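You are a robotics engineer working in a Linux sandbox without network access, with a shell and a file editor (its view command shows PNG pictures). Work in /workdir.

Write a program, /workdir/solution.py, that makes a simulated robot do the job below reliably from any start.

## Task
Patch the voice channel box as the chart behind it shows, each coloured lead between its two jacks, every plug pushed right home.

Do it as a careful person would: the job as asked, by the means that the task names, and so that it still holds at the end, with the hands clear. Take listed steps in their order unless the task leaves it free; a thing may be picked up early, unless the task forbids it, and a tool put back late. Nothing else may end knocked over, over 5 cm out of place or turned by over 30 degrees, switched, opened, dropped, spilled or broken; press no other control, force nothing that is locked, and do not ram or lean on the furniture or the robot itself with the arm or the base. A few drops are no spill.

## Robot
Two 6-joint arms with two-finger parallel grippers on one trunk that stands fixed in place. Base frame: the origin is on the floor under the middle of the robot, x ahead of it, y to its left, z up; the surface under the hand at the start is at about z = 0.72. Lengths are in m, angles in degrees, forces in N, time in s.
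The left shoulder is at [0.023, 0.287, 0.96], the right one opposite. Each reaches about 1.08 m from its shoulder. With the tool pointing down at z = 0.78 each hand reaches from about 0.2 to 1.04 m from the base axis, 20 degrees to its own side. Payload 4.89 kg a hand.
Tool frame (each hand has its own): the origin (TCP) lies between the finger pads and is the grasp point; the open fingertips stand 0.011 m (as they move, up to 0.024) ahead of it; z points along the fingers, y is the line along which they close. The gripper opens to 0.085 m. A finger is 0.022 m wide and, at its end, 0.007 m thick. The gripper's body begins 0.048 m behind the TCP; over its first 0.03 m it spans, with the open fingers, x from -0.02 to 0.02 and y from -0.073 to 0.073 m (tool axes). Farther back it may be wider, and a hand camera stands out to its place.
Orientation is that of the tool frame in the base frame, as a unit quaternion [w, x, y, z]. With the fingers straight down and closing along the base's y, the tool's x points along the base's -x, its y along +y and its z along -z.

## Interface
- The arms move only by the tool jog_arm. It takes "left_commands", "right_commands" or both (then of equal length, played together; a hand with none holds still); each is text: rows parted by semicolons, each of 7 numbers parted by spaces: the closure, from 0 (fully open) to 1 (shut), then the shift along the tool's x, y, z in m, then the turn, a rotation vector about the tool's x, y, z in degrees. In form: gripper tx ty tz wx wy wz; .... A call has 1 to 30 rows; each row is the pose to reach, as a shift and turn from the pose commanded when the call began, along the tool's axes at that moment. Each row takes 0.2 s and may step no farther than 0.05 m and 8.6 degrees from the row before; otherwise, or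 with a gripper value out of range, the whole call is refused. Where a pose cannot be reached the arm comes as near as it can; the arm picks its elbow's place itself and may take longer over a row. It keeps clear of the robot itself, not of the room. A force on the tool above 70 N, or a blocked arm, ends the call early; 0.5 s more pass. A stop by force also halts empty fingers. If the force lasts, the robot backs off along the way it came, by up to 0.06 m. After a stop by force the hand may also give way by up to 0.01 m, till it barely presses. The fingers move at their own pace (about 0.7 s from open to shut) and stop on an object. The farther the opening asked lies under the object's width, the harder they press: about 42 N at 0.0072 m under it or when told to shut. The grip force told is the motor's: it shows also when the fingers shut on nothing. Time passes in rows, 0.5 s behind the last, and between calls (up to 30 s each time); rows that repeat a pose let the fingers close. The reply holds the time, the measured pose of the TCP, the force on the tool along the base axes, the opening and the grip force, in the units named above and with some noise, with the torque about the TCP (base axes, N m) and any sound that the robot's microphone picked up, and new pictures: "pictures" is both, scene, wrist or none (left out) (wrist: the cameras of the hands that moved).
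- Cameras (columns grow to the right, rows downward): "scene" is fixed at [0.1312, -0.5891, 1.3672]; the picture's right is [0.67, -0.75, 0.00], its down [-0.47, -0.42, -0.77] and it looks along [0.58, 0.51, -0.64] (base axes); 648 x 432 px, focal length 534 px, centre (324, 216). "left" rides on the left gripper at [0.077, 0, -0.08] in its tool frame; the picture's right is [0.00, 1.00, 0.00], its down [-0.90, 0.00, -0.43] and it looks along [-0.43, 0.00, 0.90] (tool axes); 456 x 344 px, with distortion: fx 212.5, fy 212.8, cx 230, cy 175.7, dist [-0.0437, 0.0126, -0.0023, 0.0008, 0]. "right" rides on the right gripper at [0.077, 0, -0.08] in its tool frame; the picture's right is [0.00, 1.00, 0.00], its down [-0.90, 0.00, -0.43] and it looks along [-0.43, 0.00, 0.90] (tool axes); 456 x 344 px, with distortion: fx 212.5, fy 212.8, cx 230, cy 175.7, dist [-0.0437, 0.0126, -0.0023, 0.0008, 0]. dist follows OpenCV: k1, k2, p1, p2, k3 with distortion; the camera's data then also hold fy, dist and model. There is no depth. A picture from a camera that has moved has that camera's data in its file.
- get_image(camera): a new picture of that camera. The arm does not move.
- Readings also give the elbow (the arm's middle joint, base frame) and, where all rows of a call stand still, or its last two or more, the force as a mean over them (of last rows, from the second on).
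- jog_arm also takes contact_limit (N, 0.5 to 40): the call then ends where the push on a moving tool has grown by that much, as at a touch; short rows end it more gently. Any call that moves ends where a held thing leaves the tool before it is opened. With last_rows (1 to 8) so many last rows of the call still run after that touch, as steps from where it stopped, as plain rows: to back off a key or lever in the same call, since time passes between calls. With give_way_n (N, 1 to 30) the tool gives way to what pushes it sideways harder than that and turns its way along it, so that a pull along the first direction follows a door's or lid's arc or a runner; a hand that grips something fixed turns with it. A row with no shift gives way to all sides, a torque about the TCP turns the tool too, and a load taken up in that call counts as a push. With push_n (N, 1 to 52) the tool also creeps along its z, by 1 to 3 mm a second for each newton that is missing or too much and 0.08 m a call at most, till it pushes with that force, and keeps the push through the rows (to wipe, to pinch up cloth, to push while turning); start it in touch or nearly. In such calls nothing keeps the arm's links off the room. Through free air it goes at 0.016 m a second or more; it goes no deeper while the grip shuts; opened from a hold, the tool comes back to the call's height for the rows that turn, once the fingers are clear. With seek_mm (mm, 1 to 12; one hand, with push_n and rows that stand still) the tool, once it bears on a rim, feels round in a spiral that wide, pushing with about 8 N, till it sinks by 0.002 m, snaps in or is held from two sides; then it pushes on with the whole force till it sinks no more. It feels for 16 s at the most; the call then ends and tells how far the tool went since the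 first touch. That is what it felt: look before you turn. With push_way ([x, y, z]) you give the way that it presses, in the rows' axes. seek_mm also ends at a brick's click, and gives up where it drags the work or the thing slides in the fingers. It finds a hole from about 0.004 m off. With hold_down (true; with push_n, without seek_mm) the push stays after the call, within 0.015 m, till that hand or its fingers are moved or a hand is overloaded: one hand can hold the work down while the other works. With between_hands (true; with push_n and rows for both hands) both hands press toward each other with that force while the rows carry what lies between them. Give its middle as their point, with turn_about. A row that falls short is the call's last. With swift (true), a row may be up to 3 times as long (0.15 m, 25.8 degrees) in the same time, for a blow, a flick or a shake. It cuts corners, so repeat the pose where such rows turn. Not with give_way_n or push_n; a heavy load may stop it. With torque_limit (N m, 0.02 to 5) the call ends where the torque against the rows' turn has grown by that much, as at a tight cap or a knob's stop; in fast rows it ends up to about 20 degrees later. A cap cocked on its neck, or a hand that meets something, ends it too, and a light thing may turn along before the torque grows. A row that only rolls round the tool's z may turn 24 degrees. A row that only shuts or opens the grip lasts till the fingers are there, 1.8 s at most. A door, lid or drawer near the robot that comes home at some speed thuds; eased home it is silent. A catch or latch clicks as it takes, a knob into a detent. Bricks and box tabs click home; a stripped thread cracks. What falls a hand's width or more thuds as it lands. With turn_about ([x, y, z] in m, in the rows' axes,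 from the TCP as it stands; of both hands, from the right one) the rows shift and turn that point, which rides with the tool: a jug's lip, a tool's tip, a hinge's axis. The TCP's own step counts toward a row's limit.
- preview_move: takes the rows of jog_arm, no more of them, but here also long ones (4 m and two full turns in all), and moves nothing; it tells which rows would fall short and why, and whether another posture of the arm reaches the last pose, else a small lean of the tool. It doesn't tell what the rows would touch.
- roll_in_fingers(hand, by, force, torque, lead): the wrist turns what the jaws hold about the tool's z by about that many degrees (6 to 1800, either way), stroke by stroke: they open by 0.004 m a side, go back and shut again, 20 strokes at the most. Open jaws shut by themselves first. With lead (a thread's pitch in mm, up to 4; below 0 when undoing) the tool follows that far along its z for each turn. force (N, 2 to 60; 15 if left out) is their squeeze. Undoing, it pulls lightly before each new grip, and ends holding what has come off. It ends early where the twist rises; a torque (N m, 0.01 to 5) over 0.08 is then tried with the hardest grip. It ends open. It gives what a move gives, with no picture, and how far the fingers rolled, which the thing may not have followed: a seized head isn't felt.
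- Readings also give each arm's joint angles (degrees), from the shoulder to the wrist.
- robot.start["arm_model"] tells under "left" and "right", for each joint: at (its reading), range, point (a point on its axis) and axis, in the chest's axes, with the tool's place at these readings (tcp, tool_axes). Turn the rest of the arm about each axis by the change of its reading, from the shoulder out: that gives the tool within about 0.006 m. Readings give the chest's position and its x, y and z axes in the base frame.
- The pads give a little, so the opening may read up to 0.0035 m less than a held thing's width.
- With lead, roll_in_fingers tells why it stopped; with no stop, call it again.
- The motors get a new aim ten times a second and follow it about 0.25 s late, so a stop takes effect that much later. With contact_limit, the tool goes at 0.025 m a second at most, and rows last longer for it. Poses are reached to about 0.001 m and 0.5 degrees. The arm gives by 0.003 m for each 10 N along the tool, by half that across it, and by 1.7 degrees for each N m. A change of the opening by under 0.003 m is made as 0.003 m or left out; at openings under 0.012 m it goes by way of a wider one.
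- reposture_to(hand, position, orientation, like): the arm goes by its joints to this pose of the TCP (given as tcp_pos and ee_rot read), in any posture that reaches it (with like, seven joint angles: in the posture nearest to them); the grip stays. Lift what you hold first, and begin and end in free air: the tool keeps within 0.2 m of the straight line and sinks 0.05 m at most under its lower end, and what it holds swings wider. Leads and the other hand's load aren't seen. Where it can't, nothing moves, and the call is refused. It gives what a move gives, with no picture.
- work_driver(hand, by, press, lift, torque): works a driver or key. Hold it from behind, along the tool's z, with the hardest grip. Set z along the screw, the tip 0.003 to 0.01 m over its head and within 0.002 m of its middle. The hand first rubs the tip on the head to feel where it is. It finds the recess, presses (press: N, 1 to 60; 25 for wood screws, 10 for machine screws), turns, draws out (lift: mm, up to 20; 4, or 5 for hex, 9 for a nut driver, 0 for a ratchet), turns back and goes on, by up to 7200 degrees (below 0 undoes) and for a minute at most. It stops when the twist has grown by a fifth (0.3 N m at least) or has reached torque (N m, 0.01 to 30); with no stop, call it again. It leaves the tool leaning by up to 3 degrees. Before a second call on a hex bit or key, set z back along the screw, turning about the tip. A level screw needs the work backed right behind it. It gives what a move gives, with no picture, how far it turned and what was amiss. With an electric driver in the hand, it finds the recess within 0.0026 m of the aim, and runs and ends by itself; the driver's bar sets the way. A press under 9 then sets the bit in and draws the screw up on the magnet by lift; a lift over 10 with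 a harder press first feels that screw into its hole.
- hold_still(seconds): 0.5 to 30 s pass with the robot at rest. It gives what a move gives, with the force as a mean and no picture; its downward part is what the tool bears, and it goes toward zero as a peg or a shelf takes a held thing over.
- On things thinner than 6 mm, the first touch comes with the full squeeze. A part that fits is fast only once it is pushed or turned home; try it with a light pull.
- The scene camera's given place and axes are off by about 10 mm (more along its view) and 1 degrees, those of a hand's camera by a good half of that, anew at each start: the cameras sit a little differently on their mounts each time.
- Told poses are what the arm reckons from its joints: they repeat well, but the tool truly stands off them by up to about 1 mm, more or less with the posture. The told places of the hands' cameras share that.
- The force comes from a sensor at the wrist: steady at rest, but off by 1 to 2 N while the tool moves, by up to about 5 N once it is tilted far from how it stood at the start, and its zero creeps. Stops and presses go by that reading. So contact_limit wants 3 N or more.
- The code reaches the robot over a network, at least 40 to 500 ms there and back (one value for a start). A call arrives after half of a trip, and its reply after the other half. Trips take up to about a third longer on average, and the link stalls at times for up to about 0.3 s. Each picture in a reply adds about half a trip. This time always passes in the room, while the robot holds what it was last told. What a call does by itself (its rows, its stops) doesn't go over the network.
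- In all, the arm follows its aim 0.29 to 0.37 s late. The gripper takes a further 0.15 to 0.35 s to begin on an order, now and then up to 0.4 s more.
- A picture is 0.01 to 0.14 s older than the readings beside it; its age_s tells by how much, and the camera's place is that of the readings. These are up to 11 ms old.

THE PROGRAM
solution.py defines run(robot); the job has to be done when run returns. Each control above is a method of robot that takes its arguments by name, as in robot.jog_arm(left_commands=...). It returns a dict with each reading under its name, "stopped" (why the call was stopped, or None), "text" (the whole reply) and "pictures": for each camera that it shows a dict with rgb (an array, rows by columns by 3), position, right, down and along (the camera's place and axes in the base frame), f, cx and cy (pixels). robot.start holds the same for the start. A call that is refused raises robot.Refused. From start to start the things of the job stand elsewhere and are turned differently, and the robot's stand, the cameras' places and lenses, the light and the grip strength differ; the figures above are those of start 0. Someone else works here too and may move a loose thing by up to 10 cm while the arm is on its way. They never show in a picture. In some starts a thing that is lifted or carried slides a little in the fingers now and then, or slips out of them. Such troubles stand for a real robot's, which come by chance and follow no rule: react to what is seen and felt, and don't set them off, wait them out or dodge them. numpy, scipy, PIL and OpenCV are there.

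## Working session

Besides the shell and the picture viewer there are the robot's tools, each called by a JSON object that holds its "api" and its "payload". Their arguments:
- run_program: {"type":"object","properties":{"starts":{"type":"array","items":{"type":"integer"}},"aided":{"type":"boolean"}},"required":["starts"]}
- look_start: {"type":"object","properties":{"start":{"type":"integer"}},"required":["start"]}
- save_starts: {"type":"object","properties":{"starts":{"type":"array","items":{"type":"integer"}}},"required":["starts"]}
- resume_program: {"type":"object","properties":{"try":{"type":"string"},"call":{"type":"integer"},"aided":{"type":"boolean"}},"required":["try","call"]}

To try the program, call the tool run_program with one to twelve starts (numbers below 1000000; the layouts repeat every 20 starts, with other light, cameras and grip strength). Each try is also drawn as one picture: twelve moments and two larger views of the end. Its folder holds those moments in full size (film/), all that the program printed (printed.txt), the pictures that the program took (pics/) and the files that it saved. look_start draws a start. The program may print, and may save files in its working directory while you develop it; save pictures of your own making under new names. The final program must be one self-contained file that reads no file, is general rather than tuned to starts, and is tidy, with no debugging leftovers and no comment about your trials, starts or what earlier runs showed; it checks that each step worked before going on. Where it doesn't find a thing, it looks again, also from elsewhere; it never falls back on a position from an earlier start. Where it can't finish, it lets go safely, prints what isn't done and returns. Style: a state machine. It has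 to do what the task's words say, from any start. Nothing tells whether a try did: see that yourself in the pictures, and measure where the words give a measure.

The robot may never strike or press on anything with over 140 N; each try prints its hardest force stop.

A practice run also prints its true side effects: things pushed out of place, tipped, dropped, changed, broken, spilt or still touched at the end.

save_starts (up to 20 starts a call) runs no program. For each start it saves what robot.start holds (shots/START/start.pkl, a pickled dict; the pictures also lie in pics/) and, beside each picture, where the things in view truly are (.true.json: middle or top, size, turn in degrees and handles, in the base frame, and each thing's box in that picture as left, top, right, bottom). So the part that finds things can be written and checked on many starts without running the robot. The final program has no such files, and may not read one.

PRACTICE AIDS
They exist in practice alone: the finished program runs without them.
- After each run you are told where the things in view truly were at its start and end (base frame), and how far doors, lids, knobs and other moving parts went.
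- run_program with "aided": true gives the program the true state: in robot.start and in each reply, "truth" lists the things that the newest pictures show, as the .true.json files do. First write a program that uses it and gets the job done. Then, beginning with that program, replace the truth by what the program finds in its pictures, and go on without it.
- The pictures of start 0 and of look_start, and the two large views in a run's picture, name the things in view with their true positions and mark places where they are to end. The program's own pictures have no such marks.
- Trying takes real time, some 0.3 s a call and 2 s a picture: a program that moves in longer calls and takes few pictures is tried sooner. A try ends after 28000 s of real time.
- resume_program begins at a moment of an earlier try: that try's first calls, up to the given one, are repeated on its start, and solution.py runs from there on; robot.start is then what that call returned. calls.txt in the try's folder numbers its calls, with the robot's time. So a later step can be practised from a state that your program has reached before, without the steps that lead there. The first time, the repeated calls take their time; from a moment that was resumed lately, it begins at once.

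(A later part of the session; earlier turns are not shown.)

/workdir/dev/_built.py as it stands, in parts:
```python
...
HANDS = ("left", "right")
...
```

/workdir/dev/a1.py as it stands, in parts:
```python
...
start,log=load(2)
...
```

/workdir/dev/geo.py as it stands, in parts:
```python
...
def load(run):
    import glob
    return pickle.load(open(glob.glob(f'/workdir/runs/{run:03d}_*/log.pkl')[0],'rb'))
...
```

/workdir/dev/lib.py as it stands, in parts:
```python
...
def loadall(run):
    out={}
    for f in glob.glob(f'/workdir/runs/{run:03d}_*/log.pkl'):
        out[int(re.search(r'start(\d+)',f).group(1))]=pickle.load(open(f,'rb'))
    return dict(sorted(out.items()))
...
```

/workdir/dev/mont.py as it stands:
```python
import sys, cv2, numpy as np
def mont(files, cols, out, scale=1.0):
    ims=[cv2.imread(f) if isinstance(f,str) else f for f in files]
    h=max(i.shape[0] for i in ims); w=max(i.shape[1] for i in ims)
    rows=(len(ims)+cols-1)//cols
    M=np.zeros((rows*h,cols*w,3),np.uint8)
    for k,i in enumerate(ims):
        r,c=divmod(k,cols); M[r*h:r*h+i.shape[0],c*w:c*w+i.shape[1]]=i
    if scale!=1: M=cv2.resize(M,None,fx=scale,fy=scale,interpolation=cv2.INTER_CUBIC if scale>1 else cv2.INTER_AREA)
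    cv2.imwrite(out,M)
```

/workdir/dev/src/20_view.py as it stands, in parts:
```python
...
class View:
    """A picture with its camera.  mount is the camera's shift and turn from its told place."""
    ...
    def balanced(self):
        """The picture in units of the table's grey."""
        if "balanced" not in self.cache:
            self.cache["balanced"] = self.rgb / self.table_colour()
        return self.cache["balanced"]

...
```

```bash
cd /workdir/dev; cat src/40_plugs.py; cat lib.py base.py e2.py
```

```text
# ---------------------------------------------------------------- plugs

@dataclass
class Plug:
    """A plug: the middle of its barrel and the way that its pin points."""
    colour: str
    middle: np.ndarray
    way: np.ndarray
    score: float = 0.0

    def point(self, along):
        return self.middle + np.multiply.outer(along, self.way)


class Outline:
    """How much of its lead's colour a plug shows at points along and across it."""

    def __init__(self, white, step):
        along, across = np.mgrid[-0.027:0.058 if white else 0.027:step, -0.0105:0.0106:step]
        cone = np.interp(along, [TAIL, -BARREL_HALF], [0.0023, 0.0044])
        radius = np.select([along < -BARREL_HALF, along < SHOULDER, along < TIP], [cone, PLUG_RADIUS, 0.0032], 0.0)

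        def soft(inside):
            return 0.5 + 0.5 * np.tanh(inside / 0.001)

        def part(start, end, width):
            return soft(along - start) * soft(end - along) * soft(width - np.abs(across))

        body = part(-1.0, -BARREL_HALF, cone) + part(-BARREL_HALF, BARREL_HALF, PLUG_RADIUS)
        weight = np.ones_like(body)
        if white:
            collar, pin = part(BARREL_HALF, SHOULDER, PLUG_RADIUS), part(SHOULDER, TIP, 0.0028)
            body = body + 0.65 * collar + 0.45 * pin
            weight = np.where(along > SHOULDER + 0.006, 0.3, 1.0) * (1 - 0.7 * (collar + pin))
        self.along, self.across = along.ravel(), across.ravel()
        self.toward = np.sqrt(np.maximum(radius ** 2 - across ** 2, 0.0)).ravel()
        self.weight = weight.ravel() / weight.sum()
        centred = body.ravel() - self.weight @ body.ravel()
        self.signal = self.weight * centred / np.sqrt(self.weight @ centred ** 2)

    def match(self, view, colour, middles, ways):
        """Correlation of the picture with plugs at these poses; a pale one counts for less."""
        across = unit(np.cross(ways, view.place - middles))
        toward = np.cross(across, ways)
        points = middles[:, None] + np.einsum("kp,kni->npi", [self.along, self.across, self.toward],
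                                              [ways, across, toward])
        seen = view.sample(view.likeness(colour), points)
        seen = seen - (seen @ self.weight)[:, None]
        return seen @ self.signal / np.sqrt(seen ** 2 @ self.weight + 0.003)


OUTLINES = {(white, fine): Outline(white, 0.001 if fine else 0.0021)
            for white in (False, True) for fine in (False, True)}


def direction(yaw, pitch):
    return np.stack([np.cos(yaw) * np.cos(pitch), np.sin(yaw) * np.cos(pitch), np.sin(pitch) + 0 * yaw], -1)


def fit_plug(views, plug, free):
    """Draws a plug onto the pictures; its height and slope change only if they are free."""
    outline = OUTLINES[plug.colour == "white", True]
    start = np.r_[plug.middle[:2], np.arctan2(plug.way[1], plug.way[0]), plug.middle[2], np.arcsin(plug.way[2])]
    count = 5 if free else 3
    steps = np.array([0.002, 0.002, 0.1, 0.002, 0.1])

    def pose(change):
        x, y, yaw, z, pitch = start + np.r_[change, np.zeros(5 - count)] * steps
        return np.array([[x, y, z]]), direction(yaw, pitch)[None]

    def scores(change):
        return [outline.match(view, plug.colour, *pose(change))[0] for view in views]

    fit = minimize(lambda change: -np.mean(scores(change)), np.zeros(count), method="Nelder-Mead",
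                   options={"initial_simplex": np.r_[np.zeros((1, count)), np.eye(count)],
                            "xatol": 0.03, "fatol": 3e-4, "maxfev": 400})
    middle, way = pose(fit.x)
    return Plug(plug.colour, middle[0], way[0], float(-fit.fun))


def barrel_spots(views, colour, middle, half, heights):
    """Places where all the pictures show a patch of the colour about as wide as a barrel."""
    step = 0.002
    grid = np.pad(uv_grid(*half, step), ((0, 0), (0, 0), (0, 1))) + [middle[0], middle[1], 0.0]
    small, large, larger = (cv2.getStructuringElement(cv2.MORPH_ELLIPSE, (n, n)) for n in (4, 11, 13))

    def narrow(view, height):
        seen = view.sample(view.likeness(colour), grid + UP * height)
        return cv2.erode(seen, small) - cv2.dilate(cv2.erode(seen, large), larger)

    strength = np.array([cv2.GaussianBlur(np.min([narrow(view, height) for view in views], 0), (0, 0), 1.5)
                         for height in heights])
    level, best = strength.argmax(0), strength.max(0)
    peaks = np.argwhere((best == ndimage.maximum_filter(best, 9)) & (best > 0.25))
    peaks = sorted(map(tuple, peaks), key=lambda at: -best[at])[:14]
    return [grid[at] + UP * heights[level[at]] for at in peaks]


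def plug_at(views, colour, spot):
    """The plug that best explains a patch of colour, lying level if the pictures allow that."""
    outline = OUTLINES[colour == "white", False]
    yaws = np.radians(np.arange(0, 360, 15.0))

    def first_guess(centre, pitches):
        ways = np.concatenate([direction(yaws, np.radians(pitch)) for pitch in pitches])
        shifts = np.repeat([-0.007, 0.0, 0.007], len(ways))
        ways = np.tile(ways, (3, 1))
        middles = centre + ways * shifts[:, None]
        scores = np.mean([outline.match(view, colour, middles, ways) for view in views], 0)
        best = np.argmax(scores)
        return Plug(colour, middles[best], ways[best], scores[best])

    guess = first_guess(spot, (0, -25, -50, -75, 25, 50))
    if guess.score < 0.4:
        return guess
    free = fit_plug(views, guess, True)
    if free.middle[2] < TABLE_Z + 0.02:
        ray = np.mean([unit(free.middle - view.place) for view in views], 0)
        on_table = free.middle + ray * (TABLE_Z + PLUG_RADIUS - free.middle[2]) / ray[2]
        level = fit_plug(views, first_guess(on_table, (0,)), False)
        if level.score > free.score - 0.012:
            return level
    return free


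def find_plugs(views, colour, middle, half):
    """The plugs of one colour in a region that two or more pictures show, the clearest first."""
    heights = TABLE_Z + PLUG_RADIUS + np.arange(0.0, 0.085, 0.0077)
    plugs = [plug_at(views, colour, spot) for spot in barrel_spots(views, colour, middle, half, heights)]
    kept = []
    for plug in sorted(plugs, key=lambda plug: -plug.score):
        if plug.score > PLUG_SCORE and all(np.linalg.norm(plug.middle - other.middle) > 0.011 for other in kept):
            kept.append(plug)
    return kept


import glob,pickle,re,json,time,os
_src=''.join(open(f).read() for f in sorted(glob.glob('/workdir/dev/src/[0-9]*.py')))
open('/workdir/dev/_built.py','w').write(_src)
from _built import *
from mont import mont
def loadall(run):
    out={}
    for f in glob.glob(f'/workdir/runs/{run:03d}_*/log.pkl'):
        out[int(re.search(r'start(\d+)',f).group(1))]=pickle.load(open(f,'rb'))
    return dict(sorted(out.items()))
np.set_printoptions(precision=4,suppress=True,linewidth=200)
import pickle, time
import numpy as np
from scipy.spatial.transform import Rotation as Rot

def quat_R(q):
    return Rot.from_quat([q[1], q[2], q[3], q[0]]).as_matrix()
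def R_quat(R):
    x, y, z, w = Rot.from_matrix(R).as_quat()
    return [float(w), float(x), float(y), float(z)]
def Rz(a): return Rot.from_euler('z', a, degrees=True).as_matrix()
def Ry(a): return Rot.from_euler('y', a, degrees=True).as_matrix()
def Rx(a): return Rot.from_euler('x', a, degrees=True).as_matrix()
DOWN = np.diag([-1.0, 1.0, -1.0])
def tool_R(yaw, pitch):
    # pitch>0: tool z leans forward (along heading)
    return Rz(yaw) @ Ry(-pitch) @ DOWN

class Bot:
    def __init__(s, robot):
        s.r = robot; s.last = robot.start; s.log = []
        s.cmd = {h: s.pose(h) for h in ('left', 'right')}
        s.grip = {h: (0.0 if s.last[h+'_opening']>0.08 else 1.0) for h in ('left','right')}
        s.n = 0
    def pose(s, h):
        return np.array(s.last[h + '_tcp_pos'], float), quat_R(s.last[h + '_ee_rot'])
    def note(s, tag, rep):
        if 'left_tcp_pos' in rep or 'right_tcp_pos' in rep:
            s.last = {**s.last, **rep}
        s.log.append((tag, rep)); s.n += 1
        return rep
    def move(s, h, p, R=None, grip=None, step=0.04, turn=8.0, hold=0, **kw):
        p = np.array(p, float)
        if grip is not None: s.grip[h] = grip
        p0, R0 = s.cmd[h]
        if R is None: R = R0
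        rv = Rot.from_matrix(R0.T @ R).as_rotvec()
        n = int(max(1, np.ceil(np.linalg.norm(p - p0) / step), np.ceil(np.degrees(np.linalg.norm(rv)) / turn)))
        poses = [(p0 + (p - p0) * k / n, R0 @ Rot.from_rotvec(rv * k / n).as_matrix()) for k in range(1, n + 1)]
        poses += [poses[-1]] * hold
        while poses:
            part, poses = poses[:30], poses[30:]
            p0, R0 = s.cmd[h]
            rows = ';'.join(' '.join('%.5f' % v for v in [s.grip[h], *(R0.T @ (q - p0)), *Rot.from_matrix(R0.T @ Q).as_rotvec(degrees=True)]) for q, Q in part)
            k = dict(kw)
            if poses: k.pop('pictures', None)
            rep = s.note('move', s.r.jog_arm(**{h + '_commands': rows}, **k))
            s.cmd[h] = part[-1]
            pm, Rm = s.pose(h)
            e = np.linalg.norm(pm - part[-1][0]); a = np.degrees(Rot.from_matrix(Rm.T @ part[-1][1]).magnitude())
            print('[%d] %s t=%.1f' % (s.n, h, rep['clock']), np.round(pm, 4), 'err %.1fmm %.2fdeg' % (e * 1e3, a), 'F', rep[h + '_force'], 'open', rep[h + '_opening'], rep[h+'_gripper_force'], 'q', rep[h+'_joint angles'], rep['stopped'])
            if rep['stopped'] or kw.get('push_n') or e > 0.004 or a > 2:
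                print("   ",{k:v for k,v in rep.items() if k in ("heard",) or "went" in k})
                s.cmd[h] = (pm, Rm)
                break
        return rep
    def pic(s, cam):
        return s.note('pic', s.r.get_image(camera=cam))
    def save(s):
        pickle.dump((s.r.start, s.log), open('log.pkl', 'wb'))

def look_pose(target, dist, yaw, tilt):
    R = tool_R(yaw, tilt-25.5)
    cam = np.array(target)-R@np.array([-0.43,0,0.903])*dist
    return cam - R@np.array([0.077,0,-0.08]), R
def truth(b, name):
    return [t for t in b.last['truth'] if t['name']==name]
def plug_dir(t):
    a=np.radians(t['yaw']-90); return np.array([np.cos(a),np.sin(a),0])
def jack(box,row,col):
    a=np.radians(box['yaw']); ex=np.array([np.cos(a),np.sin(a),0]); ey=np.array([np.sin(a),-np.cos(a),0])
    return np.array([*box['centre'][:2],0.766])+ex*(col-2.5)*0.041+ey*(-0.003+0.042*row)
def run(robot):
    b = Bot(robot)
    try:
        b.move('right',*look_pose([0.66,0.03,0.75],0.35,0,10),pictures='wrist')
        box=truth(b,'voice channel box')[0]; print(box)
        pl=min(truth(b,'red jumper plug'),key=lambda t:t['centre'][1]); print(pl)
        d=plug_dir(pl); c=np.array(pl['centre']); c[2]=0.7265
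        yaw=np.degrees(np.arctan2(-d[1],-d[0]))
        b.move('right',*look_pose([0.55,0.13,0.78],0.30,70,60))
        a=45
        R=tool_R(yaw,-a)
        corner=np.array([-0.011,0,0.0235])
        g=c-0.016*d; g[2]=0.7215
        p=g-R@corner
        b.move('left',p+[0,0,0.08],R,grip=0.7,pictures='wrist')
        b.move('left',p+[0,0,0.01],R,pictures='wrist')
        b.move('left',p-[0,0,0.01],R,step=0.002,contact_limit=4)
        pt=b.pose('left')[0]; print('touch',pt-p)
        p[2]=pt[2]+0.0015
        b.move('left',p,R,hold=1)
        b.move('left',p,R,grip=1,hold=3,pictures='wrist'); b.pic('right')
        p,R=b.cmd['left']
        tip=R.T@(c+0.035*d-p); ax=R.T@d; print('tip in tool',tip)
        b.move('left',p+[0,0,0.08],R,pictures='both'); b.pic('right')
        J=jack(box,0,0)
        R2=tool_R(box['yaw']+90,90-a)
        b.move('left',c+[0,0,0.10]-R2@tip,R2,pictures='both'); b.pic('right')
        b.move('right',*look_pose(J+[0,0,0.02],0.22,80,65))
        b.move('left',J+[0,0,0.03]-R2@tip,R2,pictures='both'); b.pic('right')
        b.move('left',J+[0,0,0.003]-R2@tip,R2,pictures='wrist'); b.pic('right')
        print(truth(b,'red jumper plug'),J)
        b.move('left',b.cmd['left'][0],R2,hold=4,push_n=20,seek_mm=4,push_way=list(ax),pictures='both'); b.pic('right')
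        print(truth(b,'red jumper plug'),J)
        b.move('left',b.cmd['left'][0],R2,grip=0.7,hold=2)
        b.move('left',b.cmd['left'][0]-R2[:,2]*0.1,R2,pictures='both'); b.pic('right')
        print(truth(b,'red jumper plug'),J)
    finally:
        b.save()
```

View /workdir/start0/pics/000_scene.png

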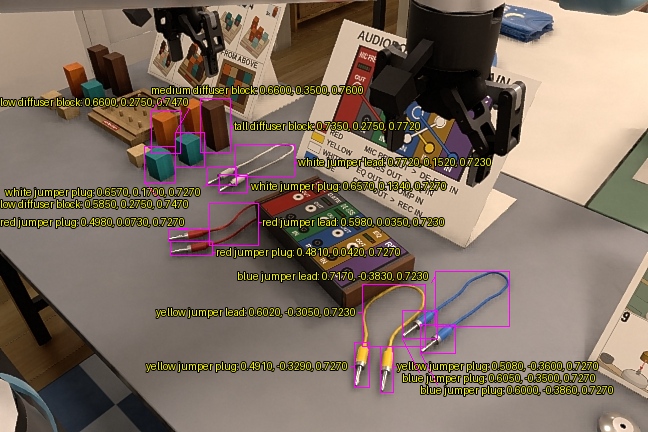

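```bash
cd /workdir/dev; cat show.py mont.py t3.py t1.py geo.py; ls ../runs; ls ../runs/003*; ls ../shots/0 ../shots/0/pics
```

```text
import sys,glob,os
from mont import *
run=int(sys.argv[1]); d=glob.glob(f'/workdir/runs/{run:03d}_*')[0]+'/pics/'
cam=sys.argv[2]; sel=eval(sys.argv[3]) if len(sys.argv)>3 else slice(None)
cols=int(sys.argv[4]) if len(sys.argv)>4 else 4; sc=float(sys.argv[5]) if len(sys.argv)>5 else 1
fs=sorted(f for f in glob.glob(d+'*.png') if any(c in os.path.basename(f) for c in cam.split(',')))
fs=fs[sel] if isinstance(sel,slice) else [f for f in fs if int(os.path.basename(f).split('_')[0]) in sel]
ims=[]
for f in fs:
    i=cv2.imread(f)
    if 'scene' not in f: i=np.ascontiguousarray(i[::-1,::-1])
    elif ',' in cam: i=cv2.resize(i,(456,304),interpolation=cv2.INTER_AREA)
    cv2.putText(i,os.path.basename(f)[:-4],(3,14),0,0.5,(0,255,255),1); ims.append(i)
mont(ims,cols,'/workdir/dev/z.png',sc); print(len(ims))
import sys, cv2, numpy as np
def mont(files, cols, out, scale=1.0):
    ims=[cv2.imread(f) if isinstance(f,str) else f for f in files]
    h=max(i.shape[0] for i in ims); w=max(i.shape[1] for i in ims)
    rows=(len(ims)+cols-1)//cols
    M=np.zeros((rows*h,cols*w,3),np.uint8)
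    for k,i in enumerate(ims):
        r,c=divmod(k,cols); M[r*h:r*h+i.shape[0],c*w:c*w+i.shape[1]]=i
    if scale!=1: M=cv2.resize(M,None,fx=scale,fy=scale,interpolation=cv2.INTER_CUBIC if scale>1 else cv2.INTER_AREA)
    cv2.imwrite(out,M)
from lib import *
D=loadall(5); CAL=pickle.load(open('cal5.pkl','rb'))
ER=[]
for (s,h),(m,mid,yaw) in CAL.items():
    st,log=D[s]
    R=[r for t,r in log if h in r.get('pictures',{})]
    for col,k in zip(('blue','yellow') if h=='right' else ('red','white'),(-4,-2)):
        V=[View(R[k+i]['pictures'][h],m) for i in (0,1)]
        tr=[t for t in R[k]['truth'] if t['name']==col+' jumper plug']
        t0=time.time(); P=find_plugs(V,col,tr[-1]['centre'],(0.15,0.2)); out=[]
        for p in P:
            c=p.point(0.0135); t=min(tr,key=lambda t:np.linalg.norm(c-t['centre'])); e=c-t['centre']; e[2]+=0.0005
            if np.linalg.norm(e)>0.012: out.append(f'FALSE {p.score:.2f} {np.round(c,3)}'); continue
            da=wrapped(bearing(p.way)-t['yaw']+90); ER.append([e@p.way*1e3,e@np.cross(UP,p.way)*1e3,e[2]*1e3,da if abs(da)<20 else np.nan,p.score,COLOURS.index(col)])
            out.append(f'ok {p.score:.2f}'+('' if p.way[2]==0 and abs(da)<3 else f' da{da:.0f} z{e[2]*1e3:.1f} w{p.way[2]:.2f}'))
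        print(s,col,out,round(time.time()-t0,1))
ER=np.array(ER)
for c in range(4): e=ER[ER[:,5]==c]; print(COLOURS[c],len(e),np.nanmean(e,0)[:5],np.nanstd(e,0)[:5])
from lib import *
D=loadall(5); CAL={}
for s,(st,log) in D.items():
    box=[x for t,r in log for x in r.get('truth',[]) if x['name']=='voice channel box'][0]
    ch=[x for t,r in log for x in r.get('truth',[]) if 'chain chart' in x['name']][0]
    for h in HANDS:
        pics=[r['pictures'][h] for t,r in log if h in r.get('pictures',{})][-9:]
        t0=time.time()
        V=[View(p,np.zeros(6)) for p in pics[:4]]
        P=[find_box(v) for v in V]
        sh=[round(fit_panel(v,p,(0.0015,))[1],2) if p else None for v,p in zip(V,P)]
        ok=[(v,p) for v,p in zip(V,P) if p]
        r=calibrate(*zip(*ok))
        if r is None: print(s,h,sh,'FAIL'); continue
        m,p=r; CAL[s,h]=(m,p.middle,p.yaw)
        res=[np.median(abs(edge_errors(v,p,trace_edges(v,p,0.0015)))) for v in V]
        continue
        w=read_wiring(v,c) if c else None
        print(s,h,sh,np.round(m*1e3,1),np.round((p.middle-box['centre'])*1e3,1),round(p.yaw-90-box['yaw'],1),np.round(res,2),c and (np.round((c.middle-ch['centre'])*1e3),round(c.yaw-90-ch['yaw'],1),round(fit_panel(v,c,(0.0015,))[1],2)),w and ''.join(f'{j[0][0]}{j[1]}' for k in w.values() for j in k),round(time.time()-t0,1))
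pickle.dump(CAL,open('cal5.pkl','wb'))
import pickle, numpy as np, cv2
from base import *
from scipy.optimize import least_squares
def load(run):
    import glob
    return pickle.load(open(glob.glob(f'/workdir/runs/{run:03d}_*/log.pkl')[0],'rb'))
class Cam:
    def __init__(s,pic,d=None):
        s.rgb=pic['rgb']; s.p=np.array(pic['position'],float)
        R=np.stack([pic['right'],pic['down'],pic['along']],1).astype(float)
        u,_,vt=np.linalg.svd(R); s.R=u@vt
        s.f=np.array([pic['f'],pic.get('fy',pic['f'])]); s.c=np.array([pic['cx'],pic['cy']]); s.k=np.array(pic.get('dist',[0,0,0,0,0]),float)
        if d is not None:
            s.p=s.p+s.R@d[:3]; s.R=s.R@Rot.from_rotvec(d[3:6]).as_matrix()
            if len(d)>6: s.f=s.f*(1+d[6])
            if len(d)>7: s.c=s.c+d[7:9]
    def proj(s,P):
        q=(np.asarray(P)-s.p)@s.R; x=q[...,0]/q[...,2]; y=q[...,1]/q[...,2]
        r=x*x+y*y; k1,k2,p1,p2,k3=s.k; g=1+r*(k1+r*(k2+r*k3))
        return np.stack([x*g+2*p1*x*y+p2*(r+2*x*x), y*g+p1*(r+2*y*y)+2*p2*x*y],-1)*s.f+s.c
    def ray(s,uv):
        K=np.array([[s.f[0],0,s.c[0]],[0,s.f[1],s.c[1]],[0,0,1]])
        n=cv2.undistortPoints(np.asarray(uv,float).reshape(-1,1,2),K,s.k).reshape(-1,2)
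        return np.c_[n,np.ones(len(n))]@s.R.T
    def hit(s,uv,z):
        r=s.ray(uv); return s.p+r*((z-s.p[2])/r[:,2])[:,None]
    def rect(s,o,ex,ey,w,h,res):
        u,v=np.meshgrid((np.arange(w)-(w-1)/2)*res,(np.arange(h)-(h-1)/2)*res)
        P=np.asarray(o)+u[...,None]*np.asarray(ex)+v[...,None]*np.asarray(ey)
        m=s.proj(P).astype(np.float32)
        return cv2.remap(s.rgb,m[...,0],m[...,1],cv2.INTER_CUBIC)
import glob,re
def loadall(run):
    out={}
    for f in glob.glob(f'/workdir/runs/{run:03d}_*/log.pkl'):
        out[int(re.search(r'start(\d+)',f).group(1))]=pickle.load(open(f,'rb'))
    return dict(sorted(out.items()))
002_start3
003_start18
004_start18
005_start0
005_start1
005_start15
005_start16
005_start17
005_start19
005_start2
005_start4
005_start5
005_start6
005_start7
005_start9
calls.txt
film
film.png
log.pkl
pics
printed.txt
solution.py
../shots/0:
pics
start.pkl

../shots/0/pics:
000_left.json
000_left.png
000_left.true.json
000_right.json
000_right.png
000_right.true.json
000_scene.json
000_scene.png
000_scene.true.json
```

```bash
cd /workdir/dev; cat a1.py | head -60; python3 -c "
import pickle
s=pickle.load(open('../shots/0/start.pkl','rb'))
print(s.keys()); print(s['arm_model'])
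"; cat ../shots/0/pics/000_scene.true.json | head -c 1500
```

```text
from geo import *
start,log=load(2)
pics=[r['pictures']['right'] for t,r in log if 'right' in r.get('pictures',{})]
a=np.radians(5); ex=np.array([np.sin(a),-np.cos(a),0]); ey=np.array([-np.cos(a),-np.sin(a),0])
o=np.array([0.674,-0.048,0.765])
# ring centres in rectified views
obs=[]
for k,p in enumerate(pics[:7]):
    c=Cam(p); im=c.rect(o,ex,ey,1280,720,0.00025); g=cv2.cvtColor(im,cv2.COLOR_RGB2GRAY).astype(np.float32)
    yy,xx=np.mgrid[-50:51,-50:51]*0.25; r=np.hypot(xx,yy)
    K=((r>7)&(r<9.5))/((r>7)&(r<9.5)).sum()-((r>10)&(r<12.5))/((r>10)&(r<12.5)).sum()
    S=cv2.filter2D(g,-1,K.astype(np.float32))
    for row,cols,v0,sg in ((0,range(5),0.003,1),(1,range(1,6),0.04,-1)):
        for j in cols:
            u=int(640+((j-2.5)*0.042)/0.00025); v=int(360+v0/0.00025*(1 if row else -1))
            W=sg*S[v-55:v+55,u-55:u+55]; y,x=np.unravel_index(W.argmax(),W.shape)
            P=o+ex*(u-55+x-639.5)*0.00025+ey*(v-55+y-359.5)*0.00025
            if W.max()>12: obs.append((k,row*6+j,c.proj(P)))
            if k==2: print(row,j,(u-55+x-639.5)*.25,(v-55+y-359.5)*.25,W.max())
def res(x,full=False):
    out=[]
    for k,j,uv in obs:
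        c=Cam(pics[k],x[:9]); row,col=divmod(j,6)
        a=x[12]; ex=np.array([np.sin(a),-np.cos(a),0]); ey=np.array([-np.cos(a),-np.sin(a),0])
        out.append(c.proj(x[9:12]+ex*(col-2.5)*x[13]+ey*row*x[14])-uv)
    return np.concatenate(out)
for free in ([0,1,2,3,4,5],[0,1,2,3,4,5,6],[0,1,2,3,4,5,6,7,8]):
    x0=np.r_[np.zeros(9),o,a,0.042,0.045]; idx=free+list(range(9,15))
    def f(y):
        x=x0.copy(); x[idx]=y; return res(x)
    s=least_squares(f,x0[idx],loss='soft_l1',f_scale=0.3,x_scale='jac'); x=x0.copy(); x[idx]=s.x
    print(np.round(x,4),np.median(abs(s.fun)),np.abs(s.fun).max())
    if len(free)==6: X=x
im=Cam(pics[2],X[:6]).rect([0.674,-0.048,X[11]],ex,ey,1280,720,0.00025)
cv2.imwrite('z.png',im[...,::-1])
a=np.radians(40); ex=np.array([np.sin(a),-np.cos(a),0]); ey=np.array([-np.cos(a),-np.sin(a),0])
im=Cam(pics[8],X[:6]).rect([0.543,-0.233,0.7265],ey,-ex,1000,300,0.0001)
for i in range(0,1000,50): cv2.line(im,(i,0),(i,20 if i%100 else 40),(255,255,0),1)
cv2.imwrite('z2.png',im[...,::-1])
dict_keys(['stopped', 'text', 'clock', 'left_tcp_pos', 'left_ee_rot', 'left_force', 'left_torque', 'left_opening', 'left_gripper_force', 'left_joint angles', 'left_elbow', 'right_tcp_pos', 'right_ee_rot', 'right_force', 'right_torque', 'right_opening', 'right_gripper_force', 'right_joint angles', 'right_elbow', 'chest position', 'chest axes', 'pictures', 'arm_model'])
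{'left': {'at': [15.44, 18.2, 0.0, 89.59, 107.8, 89.98, 15.42], 'range': [[-170.0, 170.0], [-95.0, 112.0], [0.0, 0.0], [2.0, 164.0], [-66.0, 273.0], [-170.0, 170.0], [-175.0, 175.0]], 'point': [[0.06, 0.42, 0.0], [0.0233, 0.287, 0.0], [0.0233, 0.287, 0.0], [0.1861, 0.3779, 0.4037], [0.5459, 0.2785, 0.284], [0.512, 0.1561, 0.284], [0.6084, 0.1294, 0.184]], 'axis': [[0.0, 0.0, -1.0], [0.2663, 0.9639, 0.0], [0.0, 0.0, 0.0], [0.2663, 0.9639, 0.0], [-0.2663, -0.9639, 0.0], [0.9639, -0.2663, 0.0002], [-0.0001, 0.0004, 1.0]], 'slides': [False, False, False, False, False, False, False], 'tcp': [0.6085, 0.1294, 0.0419], 'tool_axes': [[-1.0, 0.0005, -0.0001], [0.0005, 1.0, -0.0004], [0.0001, -0.0004, -1.0]]}, 'right': {'at': [-10.91, -4.91, 0.0, 104.56, 99.74, 90.16, -10.93], 'range': [[-170.0, 170.0], [-95.0, 112.0], [0.0, 0.0], [2.0, 164.0], [-66.0, 273.0], [-170.0, 170.0], [-175.0, 175.0]], 'point': [[0.06, -0.42, 0.0], [0.0861, -0.2845, 0.0], [0.0861, -0.2845, 0.0], [0.0256, -0.4062, 0.4234], [0.4051, -0.4794, 0.3577], [0.4291, -0.3547, 0.3577], [0.5274, -0.3739, 0.2579]], 'axis': [[0.0, 0.0, 1.0], [0.1892, 0.9819, 0.0], [0.0, 0.0, 0.0], [0.1892, 0.9819, 0.0], [-0.1892, -0.9819, 0.0], [-0.9819, 0.1892, -0.0016], [0.001, -0.0031, -1.0]], 'slides': [False, False, False, False, False, False, False], 'tcp': [0.5275, -0.3743, 0.1159], 'tool_axes': [[-1.0, -0.0003, -0.001], [-0.0003, 1.0, -0.0031], [0.001, -0.0031, -1.0]]}}
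{"time_s": 0.0, "things": [{"name": "red jumper lead", "centre": [0.598, 0.035, 0.723], "corners": [[0.663, 0.023, 0.722], [0.663, 0.047, 0.722], [0.529, 0.056, 0.727], [0.512, 0.024, 0.727]], "top_z": 0.727, "box": [209, 203, 258, 245]}, {"name": "red jumper plug", "centre": [0.481, 0.042, 0.727], "size": [0.013, 0.013, 0.071], "yaw": -120.0, "tilt": 90, "foot_top_z": [0.72, 0.733], "box": [170, 241, 212, 255]}, {"name": "red jumper plug", "centre": [0.498, 0.073, 0.727], "size": [0.013, 0.013, 0.071], "yaw": -120.0, "tilt": 90, "foot_top_z": [0.72, 0.733], "box": [168, 229, 209, 241]}, {"name": "yellow jumper lead", "centre": [0.602, -0.305, 0.723], "corners": [[0.663, -0.319, 0.722], [0.656, -0.283, 0.722], [0.522, -0.312, 0.727], [0.54, -0.344, 0.727]], "top_z": 0.727, "box": [362, 284, 425, 346]}, {"name": "yellow jumper plug", "centre": [0.491, -0.329, 0.727], "size": [0.013, 0.013, 0.071], "yaw": -62.0, "tilt": 90, "foot_top_z": [0.72, 0.733], "box": [354, 342, 369, 387]}, {"name": "yellow jumper plug", "centre": [0.508, -0.36, 0.727], "size": [0.013, 0.013, 0.071], "yaw": -62.0, "tilt": 90, "foot_top_z": [0.72, 0.733], "box": [380, 346, 393, 392]}, {"name": "white jumper lead", "centre": [0.772, 0.152, 0.723], "corners": [[0.837, 0.138, 0.722], [0.836, 0.165, 0.722], [0.693, 0.17, 0.727], [0.693, 0.134, 0.727]], "top_z": 0.727, "box": [235, 144, 294, 176]}, {"name": "white jumper plug", "centre": [0.657, 0.134, 0.727], "size": [0.013, 0.013, 0.071], "yaw": -90.0, "til
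```

View /workdir/runs/003_start18/film.png

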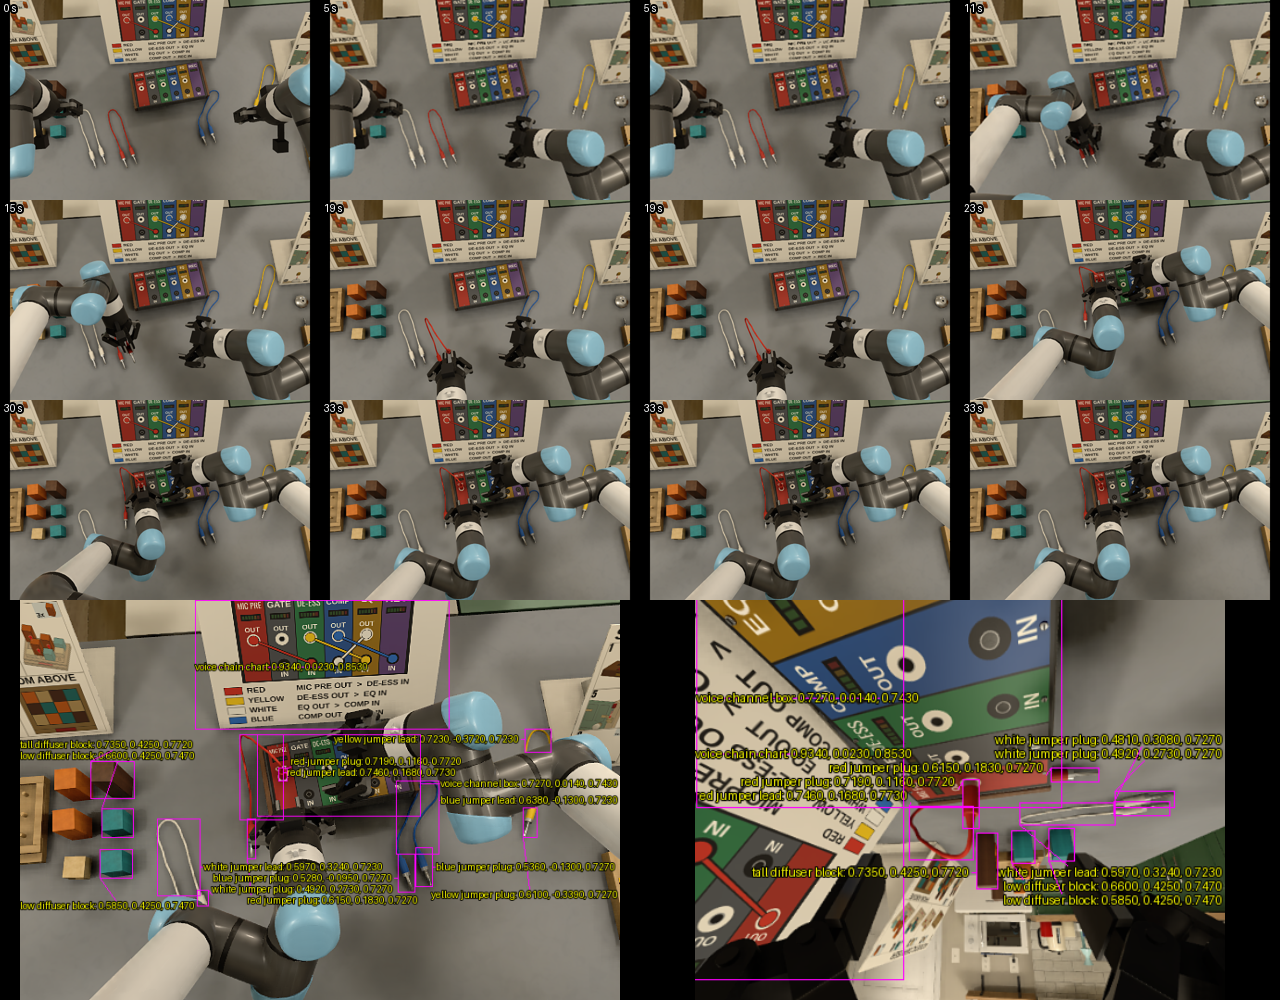

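```bash
cd /workdir/dev; cat > t4.py <<'E'
from lib import *
D=loadall(5)
ims=[]
for s in (0,2,5,9,16,19):
    st,log=D[s]
    for h in HANDS:
        R=[r for t,r in log if h in r.get('pictures',{})]
        v=View(R[-2]['pictures'][h],np.zeros(6))
        rgb=cv2.GaussianBlur(v.balanced(),(0,0),1.0); top,low=rgb.max(-1),rgb.min(-1)
        m=(top-low<0.12*top+0.05)&(top>0.42)&(top<1.35)
        im=np.clip(v.rgb,0,255).astype(np.uint8)[...,::-1].copy()
        im[m]=(im[m]*np.array([0.7,1.3,0.7])).clip(0,255)
        ims.append(np.ascontiguousarray(im[::-1,::-1]))
mont(ims,4,'z.png',0.85)
E
python3 t4.py
```

```text
(no output)
```

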